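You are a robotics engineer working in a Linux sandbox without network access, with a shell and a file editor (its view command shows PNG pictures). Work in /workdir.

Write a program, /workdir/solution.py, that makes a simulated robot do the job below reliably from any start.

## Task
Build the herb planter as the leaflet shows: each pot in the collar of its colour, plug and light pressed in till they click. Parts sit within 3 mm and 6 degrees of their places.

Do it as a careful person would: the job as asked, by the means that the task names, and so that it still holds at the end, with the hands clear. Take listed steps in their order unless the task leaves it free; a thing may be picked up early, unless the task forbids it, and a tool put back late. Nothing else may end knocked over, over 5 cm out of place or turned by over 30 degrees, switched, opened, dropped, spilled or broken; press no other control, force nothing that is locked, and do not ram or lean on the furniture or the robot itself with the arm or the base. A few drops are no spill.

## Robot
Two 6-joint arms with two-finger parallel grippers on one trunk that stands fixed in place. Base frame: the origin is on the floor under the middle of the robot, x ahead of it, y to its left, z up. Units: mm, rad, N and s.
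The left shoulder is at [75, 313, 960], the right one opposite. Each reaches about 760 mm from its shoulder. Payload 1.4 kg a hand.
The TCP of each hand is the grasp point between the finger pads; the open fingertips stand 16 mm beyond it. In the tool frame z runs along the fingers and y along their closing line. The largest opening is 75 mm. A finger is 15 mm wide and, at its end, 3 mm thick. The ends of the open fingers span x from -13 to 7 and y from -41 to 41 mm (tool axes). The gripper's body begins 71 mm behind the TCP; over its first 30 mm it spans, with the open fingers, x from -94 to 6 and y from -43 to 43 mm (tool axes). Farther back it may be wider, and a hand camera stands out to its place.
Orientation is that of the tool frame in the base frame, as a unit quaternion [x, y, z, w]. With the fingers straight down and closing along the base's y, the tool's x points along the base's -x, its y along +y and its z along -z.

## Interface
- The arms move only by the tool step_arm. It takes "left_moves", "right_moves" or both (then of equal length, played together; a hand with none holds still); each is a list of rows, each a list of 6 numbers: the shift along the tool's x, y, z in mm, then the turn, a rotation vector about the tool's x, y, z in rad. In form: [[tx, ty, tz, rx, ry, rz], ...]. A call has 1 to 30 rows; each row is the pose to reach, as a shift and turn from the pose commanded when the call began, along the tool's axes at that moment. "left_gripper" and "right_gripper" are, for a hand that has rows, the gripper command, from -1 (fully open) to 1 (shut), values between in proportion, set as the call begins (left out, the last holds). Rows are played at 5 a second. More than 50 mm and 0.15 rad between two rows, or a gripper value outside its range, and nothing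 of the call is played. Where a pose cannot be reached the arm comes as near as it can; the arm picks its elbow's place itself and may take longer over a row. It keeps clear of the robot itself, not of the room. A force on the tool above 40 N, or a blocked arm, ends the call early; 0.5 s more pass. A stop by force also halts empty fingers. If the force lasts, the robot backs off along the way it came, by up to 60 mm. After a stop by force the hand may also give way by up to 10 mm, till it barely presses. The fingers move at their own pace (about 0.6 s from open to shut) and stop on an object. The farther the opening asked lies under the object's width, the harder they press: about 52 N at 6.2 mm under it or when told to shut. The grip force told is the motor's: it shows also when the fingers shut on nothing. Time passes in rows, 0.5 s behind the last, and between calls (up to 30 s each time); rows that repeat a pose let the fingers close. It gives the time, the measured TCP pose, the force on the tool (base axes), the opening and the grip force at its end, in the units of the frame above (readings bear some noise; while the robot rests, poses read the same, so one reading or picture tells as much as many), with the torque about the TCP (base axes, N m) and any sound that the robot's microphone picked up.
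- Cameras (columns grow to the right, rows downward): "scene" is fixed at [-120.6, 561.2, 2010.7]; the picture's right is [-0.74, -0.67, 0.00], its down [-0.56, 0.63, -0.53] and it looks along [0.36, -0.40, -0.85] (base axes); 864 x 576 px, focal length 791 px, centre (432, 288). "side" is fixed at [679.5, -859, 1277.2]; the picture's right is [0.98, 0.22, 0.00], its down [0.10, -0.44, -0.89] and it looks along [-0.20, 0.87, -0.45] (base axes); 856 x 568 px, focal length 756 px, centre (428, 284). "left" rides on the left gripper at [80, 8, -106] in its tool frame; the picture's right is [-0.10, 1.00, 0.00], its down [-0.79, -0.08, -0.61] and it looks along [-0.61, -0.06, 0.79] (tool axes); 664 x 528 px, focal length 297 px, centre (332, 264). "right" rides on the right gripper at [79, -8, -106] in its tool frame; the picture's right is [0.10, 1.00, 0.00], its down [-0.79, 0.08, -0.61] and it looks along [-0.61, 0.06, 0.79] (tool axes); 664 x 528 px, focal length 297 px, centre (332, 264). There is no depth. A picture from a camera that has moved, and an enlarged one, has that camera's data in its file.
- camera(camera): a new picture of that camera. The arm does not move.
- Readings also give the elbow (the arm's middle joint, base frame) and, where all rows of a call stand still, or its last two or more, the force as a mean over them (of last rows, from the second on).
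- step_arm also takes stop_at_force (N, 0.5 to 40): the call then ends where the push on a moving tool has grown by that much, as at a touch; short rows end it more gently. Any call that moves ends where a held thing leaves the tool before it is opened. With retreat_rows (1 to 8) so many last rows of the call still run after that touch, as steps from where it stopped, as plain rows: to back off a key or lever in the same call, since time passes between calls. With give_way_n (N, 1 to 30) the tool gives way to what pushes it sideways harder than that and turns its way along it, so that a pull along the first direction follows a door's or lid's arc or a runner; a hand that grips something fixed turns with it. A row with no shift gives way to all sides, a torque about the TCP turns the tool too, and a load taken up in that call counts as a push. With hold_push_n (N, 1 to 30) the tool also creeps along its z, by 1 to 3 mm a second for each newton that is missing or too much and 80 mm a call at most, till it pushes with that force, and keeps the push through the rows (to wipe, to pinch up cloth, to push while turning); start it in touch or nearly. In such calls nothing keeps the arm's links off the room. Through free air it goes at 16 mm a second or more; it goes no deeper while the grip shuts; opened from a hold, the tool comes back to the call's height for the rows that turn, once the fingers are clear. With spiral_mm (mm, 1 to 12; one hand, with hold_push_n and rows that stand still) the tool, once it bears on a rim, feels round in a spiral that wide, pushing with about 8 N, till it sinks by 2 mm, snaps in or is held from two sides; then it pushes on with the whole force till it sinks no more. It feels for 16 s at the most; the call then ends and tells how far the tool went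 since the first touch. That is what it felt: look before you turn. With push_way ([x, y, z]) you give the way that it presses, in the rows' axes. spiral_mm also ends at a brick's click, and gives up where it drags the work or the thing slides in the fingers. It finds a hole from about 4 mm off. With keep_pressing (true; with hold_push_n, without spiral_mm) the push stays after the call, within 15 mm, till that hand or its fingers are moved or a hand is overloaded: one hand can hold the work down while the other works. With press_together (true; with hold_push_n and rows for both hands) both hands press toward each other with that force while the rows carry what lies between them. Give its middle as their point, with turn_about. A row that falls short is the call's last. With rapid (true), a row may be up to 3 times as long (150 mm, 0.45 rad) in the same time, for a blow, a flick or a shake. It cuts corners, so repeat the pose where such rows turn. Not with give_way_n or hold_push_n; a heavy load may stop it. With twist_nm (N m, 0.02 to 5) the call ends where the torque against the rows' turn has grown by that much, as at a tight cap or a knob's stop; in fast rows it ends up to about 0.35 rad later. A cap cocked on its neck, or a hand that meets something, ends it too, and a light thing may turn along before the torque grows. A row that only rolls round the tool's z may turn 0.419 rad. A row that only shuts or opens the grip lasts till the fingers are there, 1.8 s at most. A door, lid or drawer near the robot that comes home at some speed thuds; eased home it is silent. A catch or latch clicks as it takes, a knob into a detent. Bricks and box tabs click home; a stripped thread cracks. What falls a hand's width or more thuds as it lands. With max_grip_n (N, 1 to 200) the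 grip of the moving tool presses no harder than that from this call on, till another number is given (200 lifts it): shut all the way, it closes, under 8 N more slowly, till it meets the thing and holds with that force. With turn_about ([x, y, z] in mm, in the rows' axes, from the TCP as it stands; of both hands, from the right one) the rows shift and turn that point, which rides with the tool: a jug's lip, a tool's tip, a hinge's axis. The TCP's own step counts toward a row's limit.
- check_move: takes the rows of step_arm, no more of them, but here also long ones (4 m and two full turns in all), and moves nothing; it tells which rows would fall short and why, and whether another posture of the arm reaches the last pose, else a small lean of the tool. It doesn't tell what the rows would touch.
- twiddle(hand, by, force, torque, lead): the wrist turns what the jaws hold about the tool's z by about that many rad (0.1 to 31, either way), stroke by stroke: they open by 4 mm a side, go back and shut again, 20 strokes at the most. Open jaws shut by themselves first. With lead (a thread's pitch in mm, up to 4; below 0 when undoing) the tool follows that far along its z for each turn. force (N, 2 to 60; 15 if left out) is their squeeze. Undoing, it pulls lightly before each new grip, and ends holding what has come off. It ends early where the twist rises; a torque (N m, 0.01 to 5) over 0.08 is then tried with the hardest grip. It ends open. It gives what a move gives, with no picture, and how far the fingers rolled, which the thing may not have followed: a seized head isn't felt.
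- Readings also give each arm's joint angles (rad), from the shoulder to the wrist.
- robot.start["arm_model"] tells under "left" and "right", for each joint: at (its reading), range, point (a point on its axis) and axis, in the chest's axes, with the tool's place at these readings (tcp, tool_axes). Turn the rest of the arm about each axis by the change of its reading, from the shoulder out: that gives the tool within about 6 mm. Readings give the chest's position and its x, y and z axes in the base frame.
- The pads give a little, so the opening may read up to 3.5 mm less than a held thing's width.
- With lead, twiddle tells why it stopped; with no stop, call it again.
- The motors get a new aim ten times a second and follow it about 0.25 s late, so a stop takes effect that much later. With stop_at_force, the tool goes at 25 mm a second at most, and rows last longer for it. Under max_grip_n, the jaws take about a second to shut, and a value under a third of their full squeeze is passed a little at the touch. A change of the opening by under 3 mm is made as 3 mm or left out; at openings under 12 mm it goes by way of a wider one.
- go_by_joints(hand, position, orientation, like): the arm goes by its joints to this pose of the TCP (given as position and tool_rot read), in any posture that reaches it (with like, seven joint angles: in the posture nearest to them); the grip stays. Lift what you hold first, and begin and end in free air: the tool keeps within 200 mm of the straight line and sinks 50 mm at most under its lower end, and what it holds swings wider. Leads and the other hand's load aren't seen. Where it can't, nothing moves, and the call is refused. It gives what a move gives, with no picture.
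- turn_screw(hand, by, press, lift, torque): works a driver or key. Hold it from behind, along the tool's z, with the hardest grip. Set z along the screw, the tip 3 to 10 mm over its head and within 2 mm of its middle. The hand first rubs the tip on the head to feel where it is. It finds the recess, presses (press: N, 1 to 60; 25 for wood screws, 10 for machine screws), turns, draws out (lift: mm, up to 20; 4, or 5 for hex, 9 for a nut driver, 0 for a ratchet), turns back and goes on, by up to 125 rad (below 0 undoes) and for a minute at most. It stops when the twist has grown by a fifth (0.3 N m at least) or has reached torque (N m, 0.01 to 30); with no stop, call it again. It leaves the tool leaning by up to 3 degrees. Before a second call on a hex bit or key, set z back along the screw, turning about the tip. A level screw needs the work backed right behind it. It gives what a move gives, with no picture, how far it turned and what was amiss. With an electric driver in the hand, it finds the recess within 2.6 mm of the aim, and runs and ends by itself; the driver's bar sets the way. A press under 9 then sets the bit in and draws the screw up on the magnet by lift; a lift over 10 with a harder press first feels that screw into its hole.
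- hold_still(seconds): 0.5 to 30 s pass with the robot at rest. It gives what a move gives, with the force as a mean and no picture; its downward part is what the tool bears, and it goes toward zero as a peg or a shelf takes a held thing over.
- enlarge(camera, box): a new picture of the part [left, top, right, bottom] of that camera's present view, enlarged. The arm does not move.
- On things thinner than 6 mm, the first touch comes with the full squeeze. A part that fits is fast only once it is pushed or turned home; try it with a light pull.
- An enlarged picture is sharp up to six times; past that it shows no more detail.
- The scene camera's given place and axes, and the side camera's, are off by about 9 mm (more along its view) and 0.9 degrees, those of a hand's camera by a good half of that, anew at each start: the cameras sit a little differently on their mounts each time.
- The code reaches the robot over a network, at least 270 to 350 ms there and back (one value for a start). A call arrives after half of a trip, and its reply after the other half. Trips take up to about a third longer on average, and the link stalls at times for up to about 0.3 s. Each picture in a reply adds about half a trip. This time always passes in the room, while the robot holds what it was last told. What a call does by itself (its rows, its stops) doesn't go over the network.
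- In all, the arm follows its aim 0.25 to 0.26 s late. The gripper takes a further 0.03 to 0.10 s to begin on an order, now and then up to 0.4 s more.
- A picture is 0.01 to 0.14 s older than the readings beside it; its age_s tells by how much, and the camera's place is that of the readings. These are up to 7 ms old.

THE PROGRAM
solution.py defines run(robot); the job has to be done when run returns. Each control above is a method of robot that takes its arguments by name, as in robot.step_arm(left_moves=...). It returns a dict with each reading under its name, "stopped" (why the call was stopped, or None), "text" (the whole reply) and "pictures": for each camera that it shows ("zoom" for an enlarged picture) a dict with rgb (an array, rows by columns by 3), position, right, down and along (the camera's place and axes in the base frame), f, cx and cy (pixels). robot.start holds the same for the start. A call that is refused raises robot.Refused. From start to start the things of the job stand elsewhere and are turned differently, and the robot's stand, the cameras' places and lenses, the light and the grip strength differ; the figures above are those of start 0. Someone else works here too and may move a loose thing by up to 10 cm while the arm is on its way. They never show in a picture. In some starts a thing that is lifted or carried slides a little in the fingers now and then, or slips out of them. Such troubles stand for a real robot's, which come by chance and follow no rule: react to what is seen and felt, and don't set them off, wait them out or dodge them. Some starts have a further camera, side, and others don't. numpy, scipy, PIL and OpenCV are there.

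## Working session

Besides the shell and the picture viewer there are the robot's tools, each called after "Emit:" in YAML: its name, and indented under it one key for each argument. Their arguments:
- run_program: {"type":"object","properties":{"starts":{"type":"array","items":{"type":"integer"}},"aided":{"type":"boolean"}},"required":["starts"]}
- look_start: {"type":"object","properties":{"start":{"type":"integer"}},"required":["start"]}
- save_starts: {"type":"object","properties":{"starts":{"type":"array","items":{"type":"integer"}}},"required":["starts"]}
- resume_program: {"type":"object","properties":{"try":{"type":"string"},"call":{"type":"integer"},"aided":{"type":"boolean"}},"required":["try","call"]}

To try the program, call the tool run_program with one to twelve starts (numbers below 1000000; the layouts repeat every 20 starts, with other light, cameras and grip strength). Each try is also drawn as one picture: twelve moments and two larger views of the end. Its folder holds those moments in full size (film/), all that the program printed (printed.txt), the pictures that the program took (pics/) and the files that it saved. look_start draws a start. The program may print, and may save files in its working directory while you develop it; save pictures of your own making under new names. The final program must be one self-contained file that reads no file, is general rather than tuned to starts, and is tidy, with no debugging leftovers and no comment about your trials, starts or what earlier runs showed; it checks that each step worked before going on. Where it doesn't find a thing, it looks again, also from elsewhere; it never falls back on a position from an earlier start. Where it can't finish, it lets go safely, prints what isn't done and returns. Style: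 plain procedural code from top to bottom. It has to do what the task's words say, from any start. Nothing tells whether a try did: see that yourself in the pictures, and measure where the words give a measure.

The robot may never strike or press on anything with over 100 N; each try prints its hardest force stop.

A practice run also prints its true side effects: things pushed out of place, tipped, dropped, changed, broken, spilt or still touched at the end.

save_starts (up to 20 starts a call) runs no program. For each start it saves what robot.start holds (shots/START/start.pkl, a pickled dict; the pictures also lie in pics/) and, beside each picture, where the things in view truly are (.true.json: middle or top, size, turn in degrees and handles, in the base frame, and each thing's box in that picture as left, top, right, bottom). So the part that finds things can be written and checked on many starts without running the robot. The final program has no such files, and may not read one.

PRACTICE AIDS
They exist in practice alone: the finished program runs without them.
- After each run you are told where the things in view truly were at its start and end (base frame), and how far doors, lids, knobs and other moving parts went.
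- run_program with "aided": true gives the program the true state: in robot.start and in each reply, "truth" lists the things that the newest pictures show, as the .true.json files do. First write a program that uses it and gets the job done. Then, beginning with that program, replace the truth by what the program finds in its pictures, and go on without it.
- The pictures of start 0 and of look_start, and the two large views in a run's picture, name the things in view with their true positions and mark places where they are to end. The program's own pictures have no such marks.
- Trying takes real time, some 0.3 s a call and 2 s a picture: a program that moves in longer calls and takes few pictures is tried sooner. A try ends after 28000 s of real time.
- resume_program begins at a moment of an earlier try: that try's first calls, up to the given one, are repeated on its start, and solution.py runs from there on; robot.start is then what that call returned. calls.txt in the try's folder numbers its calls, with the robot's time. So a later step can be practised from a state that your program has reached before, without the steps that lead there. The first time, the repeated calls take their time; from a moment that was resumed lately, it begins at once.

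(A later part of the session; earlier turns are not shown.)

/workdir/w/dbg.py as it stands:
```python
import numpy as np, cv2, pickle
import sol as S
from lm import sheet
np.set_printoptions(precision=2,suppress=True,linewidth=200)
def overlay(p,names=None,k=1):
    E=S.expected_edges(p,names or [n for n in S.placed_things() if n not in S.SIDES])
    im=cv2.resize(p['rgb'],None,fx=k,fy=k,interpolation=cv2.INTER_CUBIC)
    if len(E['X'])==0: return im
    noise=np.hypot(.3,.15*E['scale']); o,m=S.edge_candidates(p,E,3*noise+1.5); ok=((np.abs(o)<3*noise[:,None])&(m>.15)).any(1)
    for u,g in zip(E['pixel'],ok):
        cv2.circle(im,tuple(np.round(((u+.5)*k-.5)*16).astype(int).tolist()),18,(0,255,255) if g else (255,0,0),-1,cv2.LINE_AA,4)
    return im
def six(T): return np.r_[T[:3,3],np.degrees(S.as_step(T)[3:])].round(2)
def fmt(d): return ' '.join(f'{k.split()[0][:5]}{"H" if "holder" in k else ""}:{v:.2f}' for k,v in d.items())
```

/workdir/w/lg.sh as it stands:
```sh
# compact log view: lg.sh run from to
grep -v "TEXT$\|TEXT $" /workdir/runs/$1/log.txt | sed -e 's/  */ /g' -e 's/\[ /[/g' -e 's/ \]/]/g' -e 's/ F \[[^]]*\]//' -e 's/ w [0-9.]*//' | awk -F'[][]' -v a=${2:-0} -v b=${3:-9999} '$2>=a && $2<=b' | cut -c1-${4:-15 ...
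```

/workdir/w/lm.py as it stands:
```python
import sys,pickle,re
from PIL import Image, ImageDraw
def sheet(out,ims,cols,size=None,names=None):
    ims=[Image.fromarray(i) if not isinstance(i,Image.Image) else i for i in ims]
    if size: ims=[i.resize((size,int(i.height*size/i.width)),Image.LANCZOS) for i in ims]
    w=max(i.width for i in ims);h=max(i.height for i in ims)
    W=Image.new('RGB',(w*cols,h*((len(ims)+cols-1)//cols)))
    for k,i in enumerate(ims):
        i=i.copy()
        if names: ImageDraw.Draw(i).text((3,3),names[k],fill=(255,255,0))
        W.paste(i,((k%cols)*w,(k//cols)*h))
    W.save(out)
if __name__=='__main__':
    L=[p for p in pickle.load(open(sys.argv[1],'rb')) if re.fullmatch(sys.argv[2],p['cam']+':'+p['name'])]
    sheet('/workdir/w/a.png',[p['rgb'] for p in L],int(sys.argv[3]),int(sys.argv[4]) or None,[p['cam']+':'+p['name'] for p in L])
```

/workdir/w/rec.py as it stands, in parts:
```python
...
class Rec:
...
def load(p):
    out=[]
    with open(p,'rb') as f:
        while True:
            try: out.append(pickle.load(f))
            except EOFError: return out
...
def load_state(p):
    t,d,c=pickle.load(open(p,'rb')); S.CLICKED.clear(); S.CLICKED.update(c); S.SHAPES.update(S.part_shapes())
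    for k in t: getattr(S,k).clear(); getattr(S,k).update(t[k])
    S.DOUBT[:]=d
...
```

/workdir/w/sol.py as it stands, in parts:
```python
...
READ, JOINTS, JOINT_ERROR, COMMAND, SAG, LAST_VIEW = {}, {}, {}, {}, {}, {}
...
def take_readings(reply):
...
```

```bash
cd /workdir/w; sh lg.sh 029_start48 155 165 120| tail -7; sh lg.sh 029_start48 255 262 120; sh lg.sh 029_start48 300 319 120 | tail -12; python - <<'E'
from rec import *
from lm import *
L=load('/workdir/runs/029_start48/rec.pkl')
ims=[];lab=[]
for n in (257,258,261,262,268,282,304,305,308,309,317,325):
    m,k,r=L[n]
    if m!='step_arm': ims.append(Image.fromarray(list(r['pictures'].values())[0]['rgb'])); lab.append(f'{n}{k["camera"]}')
sheet('a.png',ims[:9],3,480,lab)
E
```

```text
[160] grip r (0, 15) 50.0 11.7
[161] glide r miss [-3.5 -0.4 -3.9] inhand [0.8 -5.7 63. -107.1 107.3 33.7] 
[163] fit risc deck:0.47 chive:0.75 inhand [0. -5.6 63. -107. 107.4 33.8] dR [-0.1 -0.8 -0.1]
[164] TEXT stopped in row 7 (right hand): the held thing left the tool; the commanded pose is now the measured one
[164] PRINT Trouble: the right arm was stopped: stopped in row 7 (right hand): the held thing left the tool; the command
[164] STATE 164
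[165] grip r (0, 15) 4.7 0.1
[256] settle l miss [0.3 0.5 0.5] 
[257] fit le deck:0.33 thyme:0.80 at [429.8 279.8 761.8 0. 0. -90.1] dL [-0.3 0. -0.2]
[258] settle l miss [-0.1 -0.4 -1.] 
[259] grip l (0, 15) 49.7 16.4
[260] TEXT heard: thud, thud, thud
[260] TEXT stopped in row 13 (left hand): the held thing left the tool; the commanded pose is now the measured one
[260] glide l miss [-1.9 -2.2 0.1] inhand [-2.8 -6.2 61.5 -71.6 124.2 26.] stopped in row 13 (left hand): the held thing
[262] fit lesc deck:0.61 thyme:0.00 inhand [-2.9 -6. 61.9 -71.6 124.1 25.9] dL [0.4 0.6 -0.4]
[262] fit lesc thyme:0.01 inhand [-2.9 -6. 61.9 -71.6 124.1 25.9] dL [0. 0. 0.]
[262] PRINT Trouble: the thyme pot is not where it was
[262] STATE 262
[306] grip l (0, 15) 51.1 16.3
[307] glide l miss [-14.3 12.9 -34.6] off [-22. -14.9 10.7 -4.1 4.4 -14.6] 
[309] fit lesc deck:0.03 thyme:0.31 off [-22. -14.9 10.7 -4.1 4.4 -14.6] dL [0. 0. 0.]
[309] fit lesc thyme:0.34 off [-23. -13. 8.1 -2.5 5.7 -14.8] dL [0.7 -0.6 0.5]
[310] travel l miss [-20.3 7.9 -46.4] off [-19.5 -23.5 23.6 -5.1 5.8 -2.] 
[311] travel r miss [2.7 -3.1 8.4] 
[312] TEXT stopped in row 12 (left hand): the held thing left the tool; the commanded pose is now the measured one
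[315] settle l miss [-0.2 1.3 -2.] off [-1.9 0.1 68. -0.2 0.5 0.2] 
[319] fit leriscsi deck:0.19 thyme:0.01 off [-1.9 0.1 68. -0.2 0.5 0.2] dL [0. 0. 0.] dR [0. 0. 0.]
[319] fit leriscsi thyme:0.01 off [-1.9 0.1 68. -0.2 0.5 0.2] dL [0. 0. 0.] dR [0. 0. 0.]
[319] PRINT Trouble: the thyme pot is not where it was
[319] STATE 319
```

View /workdir/w/a.png

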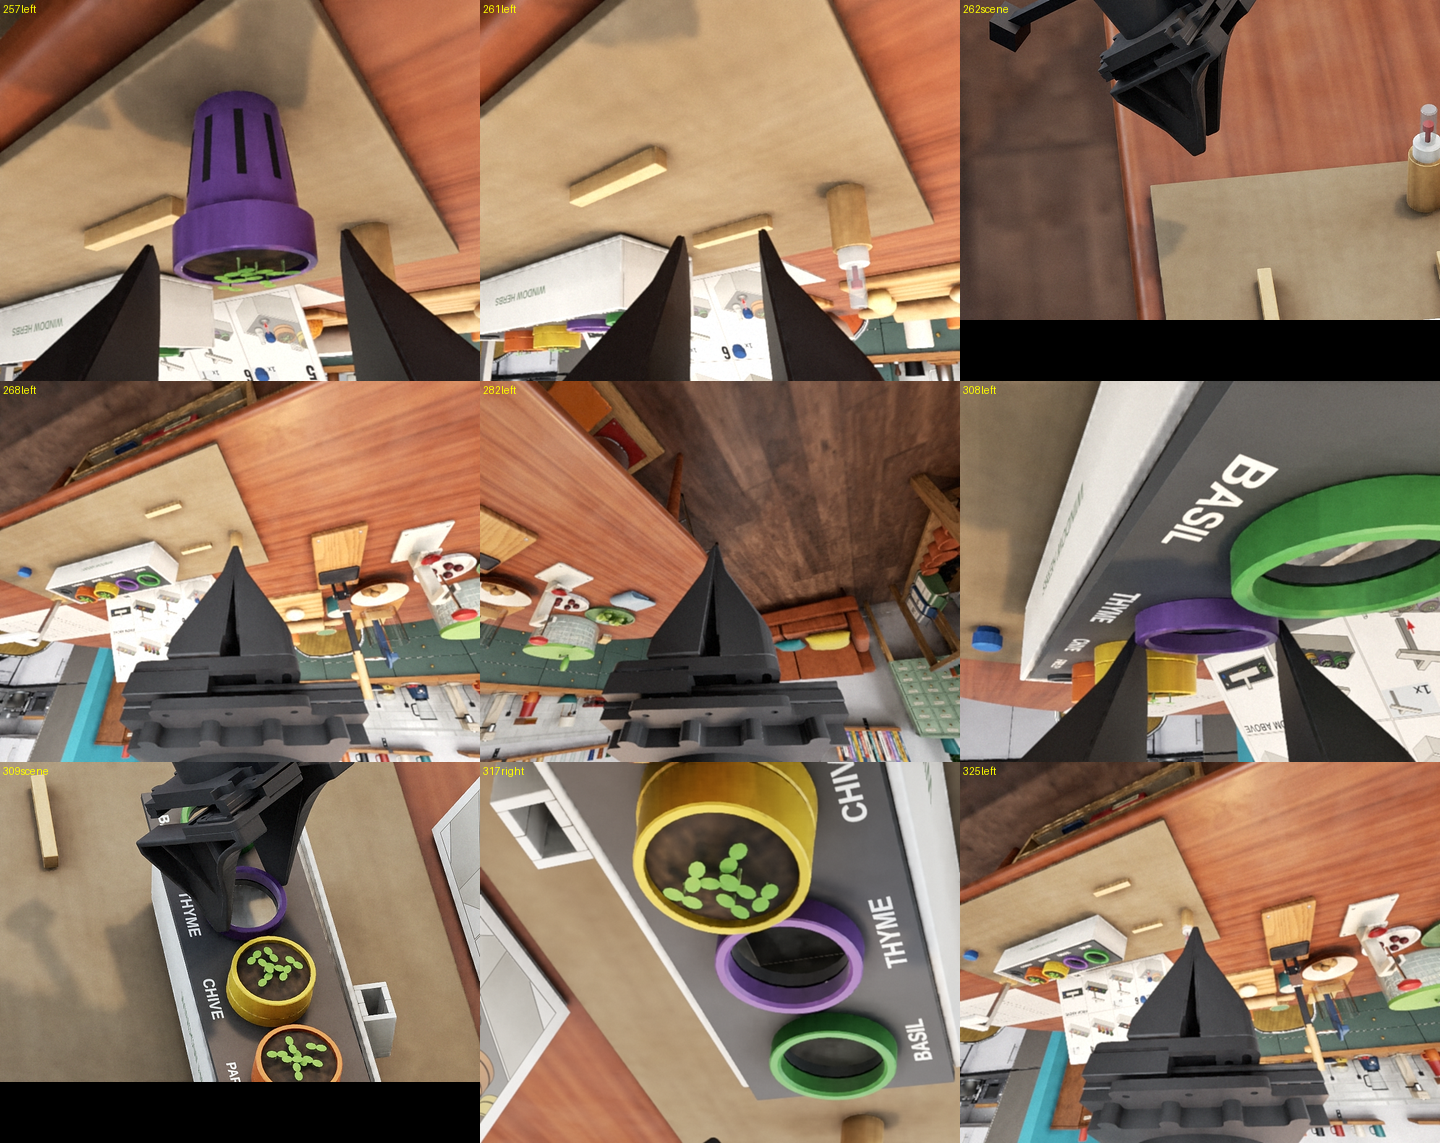

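```bash
cd /workdir; ls runs/029_start48/state*; cat > solution.py <<'E'
import sys; sys.path.insert(0,'/workdir/w')
from rec import *
from sol import *
def run(robot):
    L=load('/workdir/runs/029_start48/rec.pkl'); load_state('/workdir/runs/029_start48/state262.pkl')
    h='left'; robot=Rec(robot); take_readings(robot.start); COMMAND[h]=JOINTS[h]
    hold=[[0]*6]
    r=robot.step_arm(left_moves=hold*8,left_gripper=1,max_grip_n=40); print(r['left_grip_width'],r['left_grip_force'])
    kw=L[260][1]
    r=robot.step_arm(**kw); print(r['stopped'],r['left_grip_width'],r['left_grip_force'],'heard' in r['text'])
    robot.camera(camera='left')
    for k in range(3):
        r=robot.hold_still(seconds=4); print(r['stopped'],r['left_grip_width'],r['left_grip_force'],'heard' in r['text'])
    robot.camera(camera='left')
E
python - <<'E'
import sys; sys.path.insert(0,'/workdir/w')
from rec import *
L=load('/workdir/runs/029_start48/rec.pkl')
for n in (160,161,164,259,260): r=L[n][2]; h='right' if n<200 else 'left'; print(n,r['clock'],r[h+'_grip_width'],r[h+'_grip_force'],r[h+'_position'],len(L[n][1][h+'_moves']))
E
```

```text
runs/029_start48/state0.pkl
runs/029_start48/state138.pkl
runs/029_start48/state164.pkl
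runs/029_start48/state173.pkl
runs/029_start48/state234.pkl
runs/029_start48/state262.pkl
runs/029_start48/state319.pkl
runs/029_start48/state439.pkl
runs/029_start48/state440.pkl
runs/029_start48/state441.pkl
runs/029_start48/state442.pkl
runs/029_start48/state443.pkl
runs/029_start48/state78.pkl
runs/029_start48/states.pkl
160 387.5 50.0 11.7 [428.4, -316.6, 820.5] 8
161 391.9 50.0 12.0 [424.7, -317.4, 847.0] 17
164 396.0 43.6 0.0 [375.3, -315.3, 903.9] 30
259 635.9 49.7 16.4 [423.6, 280.4, 815.4] 8
260 639.5 32.0 0.0 [420.9, 278.6, 845.1] 16
```

Emit:
resume_program:
  try: "029_start48"
  call: 258

```text
start 48: the program ran to its end; ended at 655 s after 7 calls; force stops 0; side effects: none; picture: runs/030_start48/film.png
truly, at the start (base frame, mm): pot deck middle [550.0, 175.0, 780.0], turned 0.0 degrees; basil net pot middle [430.0, -400.0, 791.0], turned -90.0 degrees; thyme net pot middle [425.0, 280.0, 791.0], turned -90.0 degrees; chive net pot middle [430.0, -315.0, 791.0], turned -90.0 degrees; parsley net pot middle [510.0, 280.0, 791.0], turned -90.0 degrees; water gauge middle [585.0, 280.0, 806.0], turned -90.0 degrees; filler plug middle [505.0, -320.0, 772.0], turned -90.0 degrees; planter light middle [597.0, -360.0, 851.0], turned -90.0 degrees
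truly, at the end (base frame, mm): pot deck middle [581.0, -70.0, 830.0], turned -90.0 degrees; basil net pot middle [430.0, -400.0, 791.0], turned -90.0 degrees; thyme net pot middle [424.0, 278.0, 791.0], turned -81.0 degrees; chive net pot middle [582.0, -75.0, 822.0], turned -78.0 degrees; parsley net pot middle [580.0, -140.0, 822.0], turned -114.0 degrees; water gauge middle [585.0, 280.0, 806.0], turned -90.0 degrees; filler plug middle [505.0, -320.0, 772.0], turned -90.0 degrees; planter light middle [597.0, -360.0, 851.0], turned -90.0 degrees; planter board middle [550.0, -70.0, 778.0], turned -90.0 degrees; herb trough middle [590.0, -70.0, 796.0], turned -90.0 degrees; nutcracker middle [785.0, 500.0, 784.0], turned -90.0 degrees
49.7 39.0
stopped in row 12 (left hand): the held thing left the tool; the commanded pose is now the measured one 9.4 0.1 False
None 0.0 44.3 False
None 0.0 44.2 False
None 0.0 44.8 False
```

```bash
cd /workdir/w; ls; wc -l src/*; cat mk.sh; cat src/p1_model.py
```

```text
__pycache__
a.png
b.png
b1.py
ba.py
ba0.pkl
ba1.pkl
ba2.pkl
ba2.py
ba3.py
c.png
c1.txt
c16.txt
c18.txt
cal.py
cal1.pkl
cal16.pkl
cal18.pkl
cal2.py
cols.py
d.png
d1.py
d2.py
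d3.py
d4.py
d5.py
dbg.py
dev.py
dim.py
errm.py
fing.py
fing2.py
fing3.py
geo.py
hand.py
handfit.pkl
k1.py
kin.py
lg.sh
lm.py
mk.sh
mont.py
n1.py
n2.py
o1.txt
o2.txt
r1.py
r2.py
r3.pkl
r3.py
r4.py
r5.py
r6.py
rec.py
rect.py
scenes0.png
scenes12.png
scenes16.png
scenes4.png
scenes8.png
sh.py
sol.py
t1.py
t2.py
vis.py
cat /workdir/src/p[0-9]*.py > /workdir/w/sol.pywc: 'src/*': No such file or directory
cat: src/p1_model.py: No such file or directory
```

```bash
cd /workdir/w; cat src/p2_world.py
```

```text
cat: src/p2_world.py: No such file or directory
```

```bash
cd /workdir/w; cat src/p3_motion.py src/p4_find.py
```

```text
cat: src/p3_motion.py: No such file or directory
cat: src/p4_find.py: No such file or directory
```

```bash
cd /workdir/w; cat src/p5_plan.py
```

```text
cat: src/p5_plan.py: No such file or directory
```

```bash
cd /workdir/w; cat src/p6_steps.py; cat rec.py lg.sh sh.py
```

```text
"""dev wrapper: records robot calls for offline replay, logs fits"""
import sys,pickle,time,numpy as np,cv2
import sol as S
from dbg import six,fmt,overlay
from lm import sheet
class Stop(Exception): pass
class Rec:
    def __init__(s,robot): s.robot=robot; s.start=robot.start; s.Refused=robot.Refused; s.f=open('rec.pkl','wb'); pickle.dump(('start',{},robot.start),s.f); s.n=0
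    def __getattr__(s,n):
        def call(**kw):
            r=getattr(s.robot,n)(**kw); s.n+=1; pickle.dump((n,kw,r),s.f); s.f.flush(); return r
        return call
def load(p):
    out=[]
    with open(p,'rb') as f:
        while True:
            try: out.append(pickle.load(f))
            except EOFError: return out
class Replay:
    class Refused(Exception): pass
    def __init__(s,p): s.L=load(p); s.start=s.L[0][2]; s.n=0
    def __getattr__(s,n):
        def call(**kw):
            if n=='step_arm':
                if s.n+1<len(s.L) and s.L[s.n+1][0]=='step_arm' and s.L[s.n+1][1].keys()==kw.keys(): s.n+=1
                return [e for e in s.L[:s.n+1] if e[0] in('step_arm','start')][-1][2]
            s.n+=1
            while s.n<len(s.L) and s.L[s.n][0]=='step_arm': S.take_readings(s.L[s.n][2]); s.n+=1
            if s.n>=len(s.L): raise EOFError
            m,k,r=s.L[s.n]
            if m!=n or k.get('camera')!=kw.get('camera'): raise EOFError((s.n,m,n))
            return r
        return call
def instrument(robot,logf,save=None):
    """logs the main calls of sol; save: folder for overlays"""
    import os
    out=open(logf,'w') if isinstance(logf,str) else logf
    cur={'name':None,'place':None}; t0=time.time()
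    def L(*a): print(f'[{robot.n}]',*a,file=out,flush=True)
    def off():
        n=cur['name']
        if n is None or not S.is_known(n) or not S.is_known(cur['place'].host): return ''
        o=S.as_step(S.inverse(S.pose_of(cur['place']))@S.where(n)); o[3:]*=57.3
        if abs(o[:2]).max()<40: return 'off '+str(o.round(1))
        if S.PARENT[n] in S.SIDES: return 'inhand '+str(six(S.inverse(S.POSE[n])).round(1))
        return 'at '+str(six(S.where(n)).round(1))
    def wrap(n,after=None,before=None):
        f=getattr(S,n)
        def g(*a,**k):
            b=before(*a,**k) if before else None
            r=f(*a,**k)
            if after: after(r,b,*a,**k)
            return r
        setattr(S,n,g)
    def pm(r,b,name,*a):
        if r[0] is None: return L('PLAN',name,'none')
        cur['name']=name; cur['place']=r[1]; T=S.where(name)@r[0].pose; z=T[:3,2]
        L('PLAN',name,r[0].hand,f'head {np.degrees(np.arctan2(z[1],z[0])):.0f} lean {np.degrees(np.arccos(-z[2])):.0f} spin {np.degrees(S.heading_of(r[1].pose)):.0f} to {r[1].host} t {time.time()-t0:.0f}')
    wrap('plan_move',pm)
    def af(r,b,pics,names,*a,**k):
        n=cur['name']; d=''
        for h in S.SIDES:
            if any(p['camera']==h for p in pics): d+=f' d{h[0].upper()} {six(S.inverse(b[h])@S.where(h))[:3].round(1)}'
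        L(' fit',''.join(p['camera'][:2] for p in pics),fmt({k:S.share(v) for k,v in r.items() if k==n or len(r)==1 or k==getattr(S.SPECS.get(n),'host','trough')}),off(),d)
        if save:
            pickle.dump((robot.n,n,[p['camera'] for p in pics],dict(S.JOINTS),{k:S.where(k) for k in [*S.SIDES,*S.placed_things()]},dict(S.PARENT),r),open('states.pkl','ab'))
            os.makedirs(save,exist_ok=True)
            for k,p in enumerate(pics): cv2.imwrite(f'{save}/{robot.n:03d}_{k}{p["camera"]}.jpg',overlay(p,list(names))[...,::-1],[1,92])
    wrap('fit',af,lambda *a,**k:{h:S.where(h) for h in S.SIDES})
    def mv(tag):
        def f(r,b,rb,h,T,*a,**k):
            L(' '+tag,h[0],'miss',(S.where(h)[:3,3]-T[:3,3]).round(1),'F',S.READ[h+'_contact_force'],'w',S.READ[h+'_grip_width'],off() if S.load_of(h) else '',S.READ['stopped'] or '')
        return f
    for n in('travel','settle','glide','feel_in'): wrap(n,mv(n))
    wrap('set_grip',lambda r,b,rb,h,*a,**k:L(' grip',h[0],a,r,S.READ[h+'_grip_force']))
    def pl(r,b,rb,h,*a,**k):
        for l in S.READ['text'].split('\n'):
            if l.strip() and not l.startswith(('stops so far','clock','left_','right_','chest','left joints','right joints')): L('  TEXT',l)
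    wrap('play',pl)
    def st(*a,**k): save_state(robot.n); L('STATE',robot.n); cur['name']=None
    wrap('empty_hands',None,st)
    wrap('take_stock',lambda r,b,*a:L('STOCK done:',[n[:5] for n in S.SPECS if S.is_done(n)]))
    wrap('find',lambda r,b,p,n:L('FIND',n,r,six(S.where(n)).round(1) if r else ''))
    wrap('press_home',lambda r,b,*a:L('PRESSED',S.CLICKED))
    seen=[]
    def pr(*a):
        L('PRINT',*a); seen.append(a)
        if len(seen)<5 or 'Trouble' not in a[0]: print(f'[{robot.n}]',*a)
        if len(seen)>=5 and len(set(map(str,seen[-5:])))==1: raise Stop
    S.print=pr
    return L,cur,off,wrap
def true_world():
    U=S.upright; D=S.DEG
    S.set_thing('board',None,U(550,-70,761,-90*D),0,0)
    for n,T in {'trough':U(580,-70,761,-90*D),'deck':U(550,175,773,0),'basil pot':U(430,-400,761),'chive pot':U(430,-315,761),'thyme pot':U(425,280,761),'parsley pot':U(510,280,761),'plug':U(505,-320,761),'gauge':U(585,280,763),'light':U(635.5,-360,761,-90*D)}.items():
        S.set_thing(n,'board',T,*((2,1) if n=='light' else (.3,.1)))
        if n+' holder' in S.SHAPES: S.set_thing(n+' holder',n,S.shifted(T,-S.STANDING[n][0]*S.UP),0,0)
STATE=['POSE','PARENT','READ','JOINTS','JOINT_ERROR','COMMAND','SAG','LAST_VIEW','MOVED']
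def save_state(n): pickle.dump(({k:dict(getattr(S,k)) for k in STATE},S.DOUBT.copy(),set(S.CLICKED)),open(f'state{n}.pkl','wb'))
def load_state(p):
    t,d,c=pickle.load(open(p,'rb')); S.CLICKED.clear(); S.CLICKED.update(c); S.SHAPES.update(S.part_shapes())
    for k in t: getattr(S,k).clear(); getattr(S,k).update(t[k])
    S.DOUBT[:]=d
def full(robot,state=None):
    robot=Rec(robot)
    if state:
        run,n=state; load_state(f'/workdir/runs/{run}/state{n}.pkl'); robot.n=n; moved,cl=dict(S.MOVED),set(S.CLICKED)
        S.start_world=lambda s:None
        class Keep(dict):
            def clear(s): pass
        class KeepS(set):
            def clear(s): pass
        S.MOVED=Keep(moved); S.CLICKED=KeepS(cl)
    t=time.time(); instrument(robot,'log.txt','ov'); 
    try: S.run(robot)
    except Stop: print('dev stop')
    print('real s',round(time.time()-t),'cpu',round(time.process_time()))
# compact log view: lg.sh run from to
grep -v "TEXT$\|TEXT $" /workdir/runs/$1/log.txt | sed -e 's/  */ /g' -e 's/\[ /[/g' -e 's/ \]/]/g' -e 's/ F \[[^]]*\]//' -e 's/ w [0-9.]*//' | awk -F'[][]' -v a=${2:-0} -v b=${3:-9999} '$2>=a && $2<=b' | cut -c1-${4:-150}
import sys,glob
from lm import *
run=sys.argv[1]; fs=[f for n in sys.argv[2].split(',') for f in sorted(glob.glob(f'/workdir/runs/{run}/ov/{n}*'))]
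sheet('/workdir/w/a.png',[Image.open(f) for f in fs],int(sys.argv[3]) if len(sys.argv)>3 else 2,int(sys.argv[4]) if len(sys.argv)>4 else 640,[f.split('/')[-1] for f in fs])cat: src/p6_steps.py: No such file or directory
```

```bash
cd /workdir; wc -l src/*; cat src/p1_model.py
```

```text
  322 src/p1_model.py
  392 src/p2_world.py
  148 src/p3_motion.py
  132 src/p4_find.py
  124 src/p5_plan.py
  195 src/p6_steps.py
 1313 total
"""Builds the herb planter: deck, four pots, water gauge, filler plug, light.

The parts' shapes are known; where they are is found in the pictures. Every look
fits the shapes' edges to the pictures, and so corrects the parts' poses, the
cameras' poses and the arms' joint errors together. Units: mm, rad, N.
"""
import collections
import contextlib
import functools
import itertools

import cv2
import numpy as np
from scipy.spatial import ConvexHull
from scipy.spatial.transform import Rotation

DEG = np.pi / 180
UP = np.array([0., 0., 1.])


class Trouble(Exception):
    """A step that cannot be finished."""


# ---------------------------------------------------------------- poses (4 x 4 matrices)

def turn(vector):
    return cv2.Rodrigues(np.array(vector, float))[0]


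def pose(position=(0, 0, 0), axes=np.eye(3)):
    T = np.eye(4)
    T[:3, :3], T[:3, 3] = axes, position
    return T


def upright(x, y, z, yaw=0.):
    return pose((x, y, z), turn([0, 0, yaw]))


def inverse(T):
    return pose(-T[:3, :3].T @ T[:3, 3], T[:3, :3].T)


def carried(T, points):
    return np.asarray(points, float) @ T[:3, :3].T + T[:3, 3]


def shifted(T, by):
    return pose(T[:3, 3] + by, T[:3, :3])


def as_step(T):
    """A pose as six numbers: its shift and its rotation vector."""
    return np.r_[T[:3, 3], Rotation.from_matrix(T[:3, :3]).as_rotvec()]


def unit(v):
    return v / np.maximum(np.linalg.norm(v, axis=-1, keepdims=True), 1e-9)


def tilt_of(T):
    return np.arccos(np.clip(T[2, 2], -1, 1))


def heading_of(T):
    return np.arctan2(T[1, 0], T[0, 0])


# ---------------------------------------------------------------- shapes

def hull(colour, corners, bevel=0.):
    """A convex solid: the hull of the corners, grown by the bevel."""
    corners = np.array(corners, float)
    h = ConvexHull(corners)
    edges = [corners[np.delete(h.simplices[i], k)]
             for i, near in enumerate(h.neighbors) for k, j in enumerate(near)
             if i < j and h.equations[i, :3] @ h.equations[j, :3] < .9999]
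    middle = corners.mean(0)
    return dict(colour=colour, bevel=bevel, edges=edges, middle=middle,
                planes=np.unique(h.equations.round(6), axis=0) - [0, 0, 0, bevel],
                radius=np.linalg.norm(corners - middle, axis=1).max() + 2 * bevel)


def box(colour, xs, ys, zs, bevel=0.):
    spans = [(min(span) + bevel, max(span) - bevel) for span in (xs, ys, zs)]
    return hull(colour, list(itertools.product(*spans)), bevel)


def drum(colour, zs, radii, bore=0., at=(0, 0), bevel=0.):
    """An upright cylinder or cone, with a bore if one is given."""
    radii = np.broadcast_to(radii, 2).astype(float)
    return dict(colour=colour, bevel=bevel, zs=zs, radii=radii, bore=bore,
                middle=np.r_[at, np.mean(zs)], radius=np.hypot(radii.max(), (zs[1] - zs[0]) / 2))


def ring(radius, z, count=16, at=(0, 0)):
    a = np.arange(count) * 2 * np.pi / count
    return np.c_[at[0] + radius * np.cos(a), at[1] + radius * np.sin(a), np.full(count, z)]


def frame(half_x, half_y, z, at=(0, 0), pitch=20):
    xs, ys = (np.linspace(-h, h, int(2 * h / pitch) + 2) for h in (half_x, half_y))
    points = [(x, y, z) for x in xs for y in ys if abs(x) == half_x or abs(y) == half_y]
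    return np.array(points) + np.r_[at, 0]


# Each part's origin is the middle of its foot. The x of trough and deck points to the
# end with the small holes, their y to the back, where the light's socket is.
COLLARS = {"green": (-125, 0), "purple": (-60, 0), "yellow": (5, 0), "orange": (70, 0)}
POTS = {"parsley pot": "orange", "chive pot": "yellow", "thyme pot": "purple", "basil pot": "green"}
GAUGE_HOLE, PLUG_HOLE, SOCKET = (133, 20), (133, -20), (0, 60.4)
RIM, LEDGE, PLATE, COLLAR, BUSH = 70, 62, 5, 14, 9


def part_shapes():
    shapes = {
        "board": [box("board", (-395, 395), (-165, 165), (-11, 0), .5)],
        "trough": [box("white", (-165, 165), (-50, -46), (0, RIM), 1),
                   box("white", (-165, 165), (46, 50), (0, RIM), 1),
                   box("white", (-165, -161), (-50, 50), (0, RIM), 1),
                   box("white", (161, 165), (-50, 50), (0, RIM), 1),
                   box("white", (-163, 163), (-48, 48), (0, 4)),
                   box("white", (-14.4, 14.4), (49, 70.8), (25, RIM), .5)],
        "deck": [box("deck", (-160, 160), (-45, 45), (0, PLATE))],
        "plug": [drum("blue", (0, 8), (9.2, 10), bevel=.3), drum("blue", (8, 21.2), 13.3, bevel=1)],
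        "gauge": [drum("white", (0, 45), 6, bevel=.5), drum("white", (45, 58), 10.5, bevel=.5),
                  drum("glass", (58, 85.6), 6, bevel=.5)],
        "gauge holder": [drum("wood", (0, 46), 13.6, bevel=.5)],
        "light": [box("metal", (-9.8, 9.8), (-5.9, 5.9), (0, 170.5), .8),
                  box("white", (-9.8, 9.8), (-50, 5.9), (170.5, 180), 2),
                  box("white", (-95.1, 95.1), (-76.2, -45), (168.4, 182.2), 5)],
        "light holder": [box("wood", (-16, 16), (-14.5, 14.5), (0, 35), .5)]}
    for pot, colour in POTS.items():
        shapes["deck"] += [drum("dark", (0, PLATE - .01), 22.1, 22, COLLARS[colour]),
                           drum(colour, (PLATE, COLLAR), 25.9, 22, COLLARS[colour], .4)]
        shapes[pot] = [drum(colour, (0, 45), (16.5, 21.3)), drum(colour, (45, 60), 25.45, 22.3, bevel=.5),
                       drum("soil", (46, 57), 22.4)]
    for at, bore in ((GAUGE_HOLE, 6.5), (PLUG_HOLE, 10.5)):
        shapes["deck"] += [drum("dark", (0, BUSH - .5), bore + .1, bore, at),
                           drum("deck", (PLATE, BUSH), bore + 4, bore + .05, at)]
    shapes["deck"][0]["holes"] = [(s["middle"], s["bore"]) for s in shapes["deck"] if s["colour"] == "dark"]
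    return shapes


# Corners of a finger's pieces: x and z in the tool frame, and the finger's thickness there.
FINGER_END = [(-5, 16, 2.6), (5.3, 16, 2.6), (-16, 5, 4.8), (4.8, -8, 7.4), (-25.5, -8, 7.4)]
FINGER_MIDDLE = [(5, -8, 7.6), (-27, -8, 7.6), (7, -38, 22), (-60, -38, 18)]
FINGER_ROOT = [(7, -38, 22), (-60, -38, 18), (7, -66, 32), (-98, -66, 28), (-98, -52, 22)]
HAND_BODY = [box("robot", (-96, 8), (-46, 46), (-92, -66)), box("robot", (-92, -4), (-38, 38), (-205, -92)),
             box("robot", (-10, 80), (-14, 14), (-130, -114)), box("robot", (84, 104), (-24, 24), (-136, -108))]
LINKS = [box("robot", (-45, 45), (-42, 42), (-45, 310)), box("robot", (-75, 40), (-45, 45), (-45, 290)),
         box("robot", (-55, 45), (-45, 45), (-35, 110))]


@functools.lru_cache(None)
def hand_shapes(opening):
    return [hull(colour, [(x, side * (opening / 2 + y), z) for x, z, thick in corners for y in (0, thick)])
            for colour, corners in (("finger", FINGER_END), ("robot", FINGER_MIDDLE), ("robot", FINGER_ROOT))
            for side in (1, -1)] + HAND_BODY


# Colours: log brightness and its spread; log red/green and log blue/green; their spread
# along and across the way of growing saturation.
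COLOURS = {"white": (5.4, .22, .01, -.03, .05, .045), "deck": (4.7, .42, .03, -.03, .05, .045),
           "dark": (3.7, .35, .02, -.04, .09, .06), "finger": (3.9, .4, .02, -.02, .08, .06),
           "board": (4.9, .4, .16, -.25, .06, .045), "wood": (4.9, .3, .24, -.44, .07, .045),
           "soil": (4.3, .4, .17, -.22, .09, .06), "red": (4.9, .35, .55, -.03, .16, .07),
           "green": (4.7, .55, -.46, -.6, .2, .08), "purple": (4.6, .6, .35, .47, .15, .07),
           "yellow": (4.9, .45, .15, -1., .22, .08), "orange": (4.45, .5, .71, -.8, .2, .09),
           "blue": (4.8, .45, -.52, .39, .15, .08)}


def part_marks():
    """For each part: groups of points that show a colour (True) or do not show it (False)."""
    marks = {
        "board": [("board", True, frame(385, 155, 0, pitch=30)), ("board", False, frame(412, 182, 0, pitch=30))],
        "trough": [("white", True, np.vstack([frame(161, 46, RIM), frame(161, 46, 3)])),
                   ("white", False, np.vstack([frame(172, 57, RIM), frame(172, 57, 0)]))],
        "deck": [(colour, True, ring(24, COLLAR, at=at)) for colour, at in COLLARS.items()]
        + [("deck", True, frame(154, 39, PLATE))],
        "plug": [("blue", True, np.vstack([ring(10, 21, 8), ring(5, 15, 4)])), ("blue", False, ring(22, 16))],
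        "gauge": [("white", True, ring(8, 57, 8)), ("red", True, ring(1, 70, 3)),
                  ("white", False, ring(20, 52)), ("red", False, ring(13, 70))],
        "light": [("white", True, frame(89, 11, 180, (0, -60.6), 12)), ("white", True, frame(5, 18, 178, (0, -18), 8)),
                  ("white", False, np.array([p for p in frame(104, 26, 176, (0, -60.6), 12) if abs(p[0]) > 19 or p[1] < -60])),
                  ("white", False, np.array([p for p in frame(19, 24, 176, (0, -8), 8) if p[1] > -30]))],
        "gauge holder": [("wood", True, np.vstack([ring(9, 12, 6), ring(9, 28, 6)]))],
        "light holder": [("wood", True, np.vstack([frame(12, 11, 12), frame(13, 12, 30)]))]}
    for pot, colour in POTS.items():
        marks[pot] = [(colour, True, ring(24, 59)), (colour, False, ring(14, 60)), (colour, False, ring(36, 56)),
                      ("soil", True, ring(15, 58))]
    return marks


MARKS = part_marks()


def ray_to_solid(solid, eye, ways):
    """How far each ray goes till it meets the solid (inf where it misses)."""
    if "planes" in solid:
        normals, offsets = solid["planes"][:, :3], solid["planes"][:, 3]
        slope = ways @ normals.T + 1e-12
        t = -(normals @ eye + offsets) / slope
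        enter, leave = np.where(slope < 0, t, -np.inf).max(1), np.where(slope > 0, t, np.inf).min(1)
        met = (enter < leave) & (enter > 0)
        for middle, bore in solid.get("holes", ()):
            met &= np.linalg.norm((eye + enter[:, None] * ways - middle)[:, :2], axis=1) > bore + .01
        return np.where(met, enter, np.inf)
    (z0, z1), (r0, r1), bore = solid["zs"], solid["radii"], solid["bore"]
    eye = eye - np.r_[solid["middle"][:2], z0]
    found = []
    for z, radius in ((0, r0), (z1 - z0, r1)):
        t = (z - eye[2]) / (ways[:, 2] + 1e-12)
        off = np.linalg.norm(eye[:2] + t[:, None] * ways[:, :2], axis=1)
        found.append(np.where((off <= radius) & (off >= bore), t, np.inf))
    for radius, taper, sign in ((r0, (r1 - r0) / (z1 - z0), -1), (bore, 0, 1))[:2 if bore else 1]:
        level = radius + taper * eye[2]
        a = ways[:, 0] ** 2 + ways[:, 1] ** 2 - (taper * ways[:, 2]) ** 2 + 1e-12
        b = ways[:, :2] @ eye[:2] - taper * level * ways[:, 2]
        root = b * b - a * (eye[:2] @ eye[:2] - level * level)
        t = (-b + sign * np.sqrt(np.maximum(root, 0))) / a
        z = eye[2] + t * ways[:, 2]
        found.append(np.where((root > 0) & (z >= 0) & (z <= z1 - z0), t, np.inf))
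    return np.where(np.array(found) > 0, found, np.inf).min(0)


def distance_to_solid(solid, points):
    """About how far each point lies outside the solid (below 0: inside)."""
    if "planes" in solid:
        over = points @ solid["planes"][:, :3].T + solid["planes"][:, 3]
    else:
        off = np.linalg.norm(points[:, :2] - solid["middle"][:2], axis=1)
        over = np.c_[off - np.interp(points[:, 2], solid["zs"], solid["radii"]),
                     solid["zs"][0] - points[:, 2], points[:, 2] - solid["zs"][1]]
    two = np.sort(over, axis=1)[:, -2:]
    return np.where(two[:, 0] > 0, np.minimum(np.hypot(*two.T), 1.25 * two[:, 1]), two[:, 1])


def edge_points(solid, eye, pitch):
    """Points along the solid's edges and outline as seen from the eye: places, tangents, edge numbers."""
    bevel, lines, runs = solid["bevel"], solid.get("edges", []), []
    if "zs" in solid:
        (z0, z1), (r0, r1), bore, at = solid["zs"], solid["radii"], solid["bore"], solid["middle"][:2]
        ends = [(r0 - bevel, z0 + bevel), (r1 - bevel, z1 - bevel)]
        for radius, z in ends + [(bore + bevel, z) for _, z in ends if bore]:
            circle = ring(1, 0, max(12, int(2 * np.pi * radius / pitch)))
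            runs.append((circle * radius + np.r_[at, z], np.cross(UP, circle)))
        e = eye - np.r_[at, z0]
        half = np.arccos(np.clip((r0 + (r1 - r0) / (z1 - z0) * e[2]) / np.hypot(*e[:2]), -1, 1))
        lines = [np.array([np.r_[at + radius * np.array([np.cos(a), np.sin(a)]), z] for radius, z in ends])
                 for a in np.arctan2(e[1], e[0]) + np.array([-half, half])]
    for a, b in lines:
        count = max(2, int(np.linalg.norm(b - a) / pitch))
        share = (np.arange(count) + .5) / count * .92 + .04
        runs.append((a + share[:, None] * (b - a), np.tile(unit(b - a), (count, 1))))
    return (np.vstack([r[0] for r in runs]), np.vstack([r[1] for r in runs]),
            np.concatenate([np.full(len(r[0]), k) for k, r in enumerate(runs)]))


# ---------------------------------------------------------------- the arms

SIDES = {"left": 1, "right": -1}
OTHER = {"left": "right", "right": "left"}
UPPER_ARM, FOREARM, FOREARM_SLANT = 264., np.hypot(245, 60), np.arctan2(60, 245)
SHOULDER_OUT, WRIST, WRIST_TO_TCP = 20., 74., np.array([44., 0, 166.3])
TOOL_AHEAD = np.array([[0, 0, 1], [0, 1, 0], [-1, 0, 0.]])
JOINT_LOW = np.array([-2.4, -1.4, .72, -1.42, -1.4, -1.93])    # for planning: the elbow keeps some bend
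JOINT_HIGH = np.array([2.4, 1.9, 2.6, 1.42, 1.4, 1.93])
JOINT_SPARE = np.array([.1, .1, .36, .1, .1, .1])              # how much farther the joints may be commanded


def arm_chain(hand, q):
    """The tool's pose at the joint angles q, and each joint's point and axis."""
    base = POSE[hand + " mount"][:3, :3] @ turn([0, 0, q[0]])
    upper = base @ turn([0, q[1], 0])
    fore = upper @ turn([0, q[2] - FOREARM_SLANT, 0])
    wrist = upper @ turn([0, q[2] + q[3] - np.pi / 2, 0])
    tool = wrist @ turn([0, 0, q[4]]) @ TOOL_AHEAD @ turn([0, 0, q[5]])
    points = np.cumsum([POSE[hand + " mount"][:3, 3], base[:, 0] * SHOULDER_OUT, upper[:, 2] * UPPER_ARM, fore[:, 2] * FOREARM,
                        wrist[:, 0] * WRIST, np.zeros(3)], axis=0)
    axes = np.array([base[:, 2], base[:, 1], base[:, 1], base[:, 1], wrist[:, 2], tool[:, 2]])
    return pose(points[5] + tool @ WRIST_TO_TCP, tool), points, axes


def arm_solids(hand, q, opening):
    """The hand's and the arm's solids, as (pose, solid)."""
    T, points, axes = arm_chain(hand, q)
    solids = [(T, solid) for solid in hand_shapes(round(opening, 1))]
    for start, end, link in zip(points[1:], points[2:], LINKS):
        along = unit(end - start)
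        solids.append((pose(start, np.c_[np.cross(axes[1], along), axes[1], along]), link))
    return solids


def joints_for(hand, T):
    """Joint angles for a tool pose; out of reach, the elbow comes out straight."""
    T = inverse(POSE[hand + " mount"]) @ T
    w = T[:3, 3] - T[:3, :3] @ WRIST_TO_TCP
    swing = np.arctan2(w[1], w[0])
    tool = turn([0, 0, -swing]) @ T[:3, :3]
    pitch, yaw = np.arctan2(-tool[2, 2], tool[0, 2]), np.arcsin(np.clip(tool[1, 2], -1, 1))
    rest = (turn([0, pitch, 0]) @ turn([0, 0, yaw]) @ TOOL_AHEAD).T @ tool
    out, up = np.hypot(w[0], w[1]) - SHOULDER_OUT - WRIST * np.cos(pitch), w[2] + WRIST * np.sin(pitch)
    bend = np.arccos(np.clip((out ** 2 + up ** 2 - UPPER_ARM ** 2 - FOREARM ** 2) / (2 * UPPER_ARM * FOREARM), -1, 1))
    shoulder = np.arctan2(out, up) - np.arctan2(FOREARM * np.sin(bend), UPPER_ARM + FOREARM * np.cos(bend))
    elbow = bend + FOREARM_SLANT
    return np.array([swing, shoulder, elbow, pitch - shoulder - elbow + np.pi / 2, yaw,
                     np.arctan2(rest[1, 0], rest[0, 0])])


def jacobian(hand, q):
    """Speed of the TCP and turn of the tool (base axes) for each joint."""
    T, points, axes = arm_chain(hand, q)
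    return np.vstack([np.cross(axes, T[:3, 3] - points).T, axes.T])


def leaning(heading, lean):
    """Tool axes with the closing line level and the fingers leaning from straight down toward the heading."""
    return turn([0, 0, heading]) @ turn([0, -lean, 0]) @ np.diag([-1., 1, -1])
```

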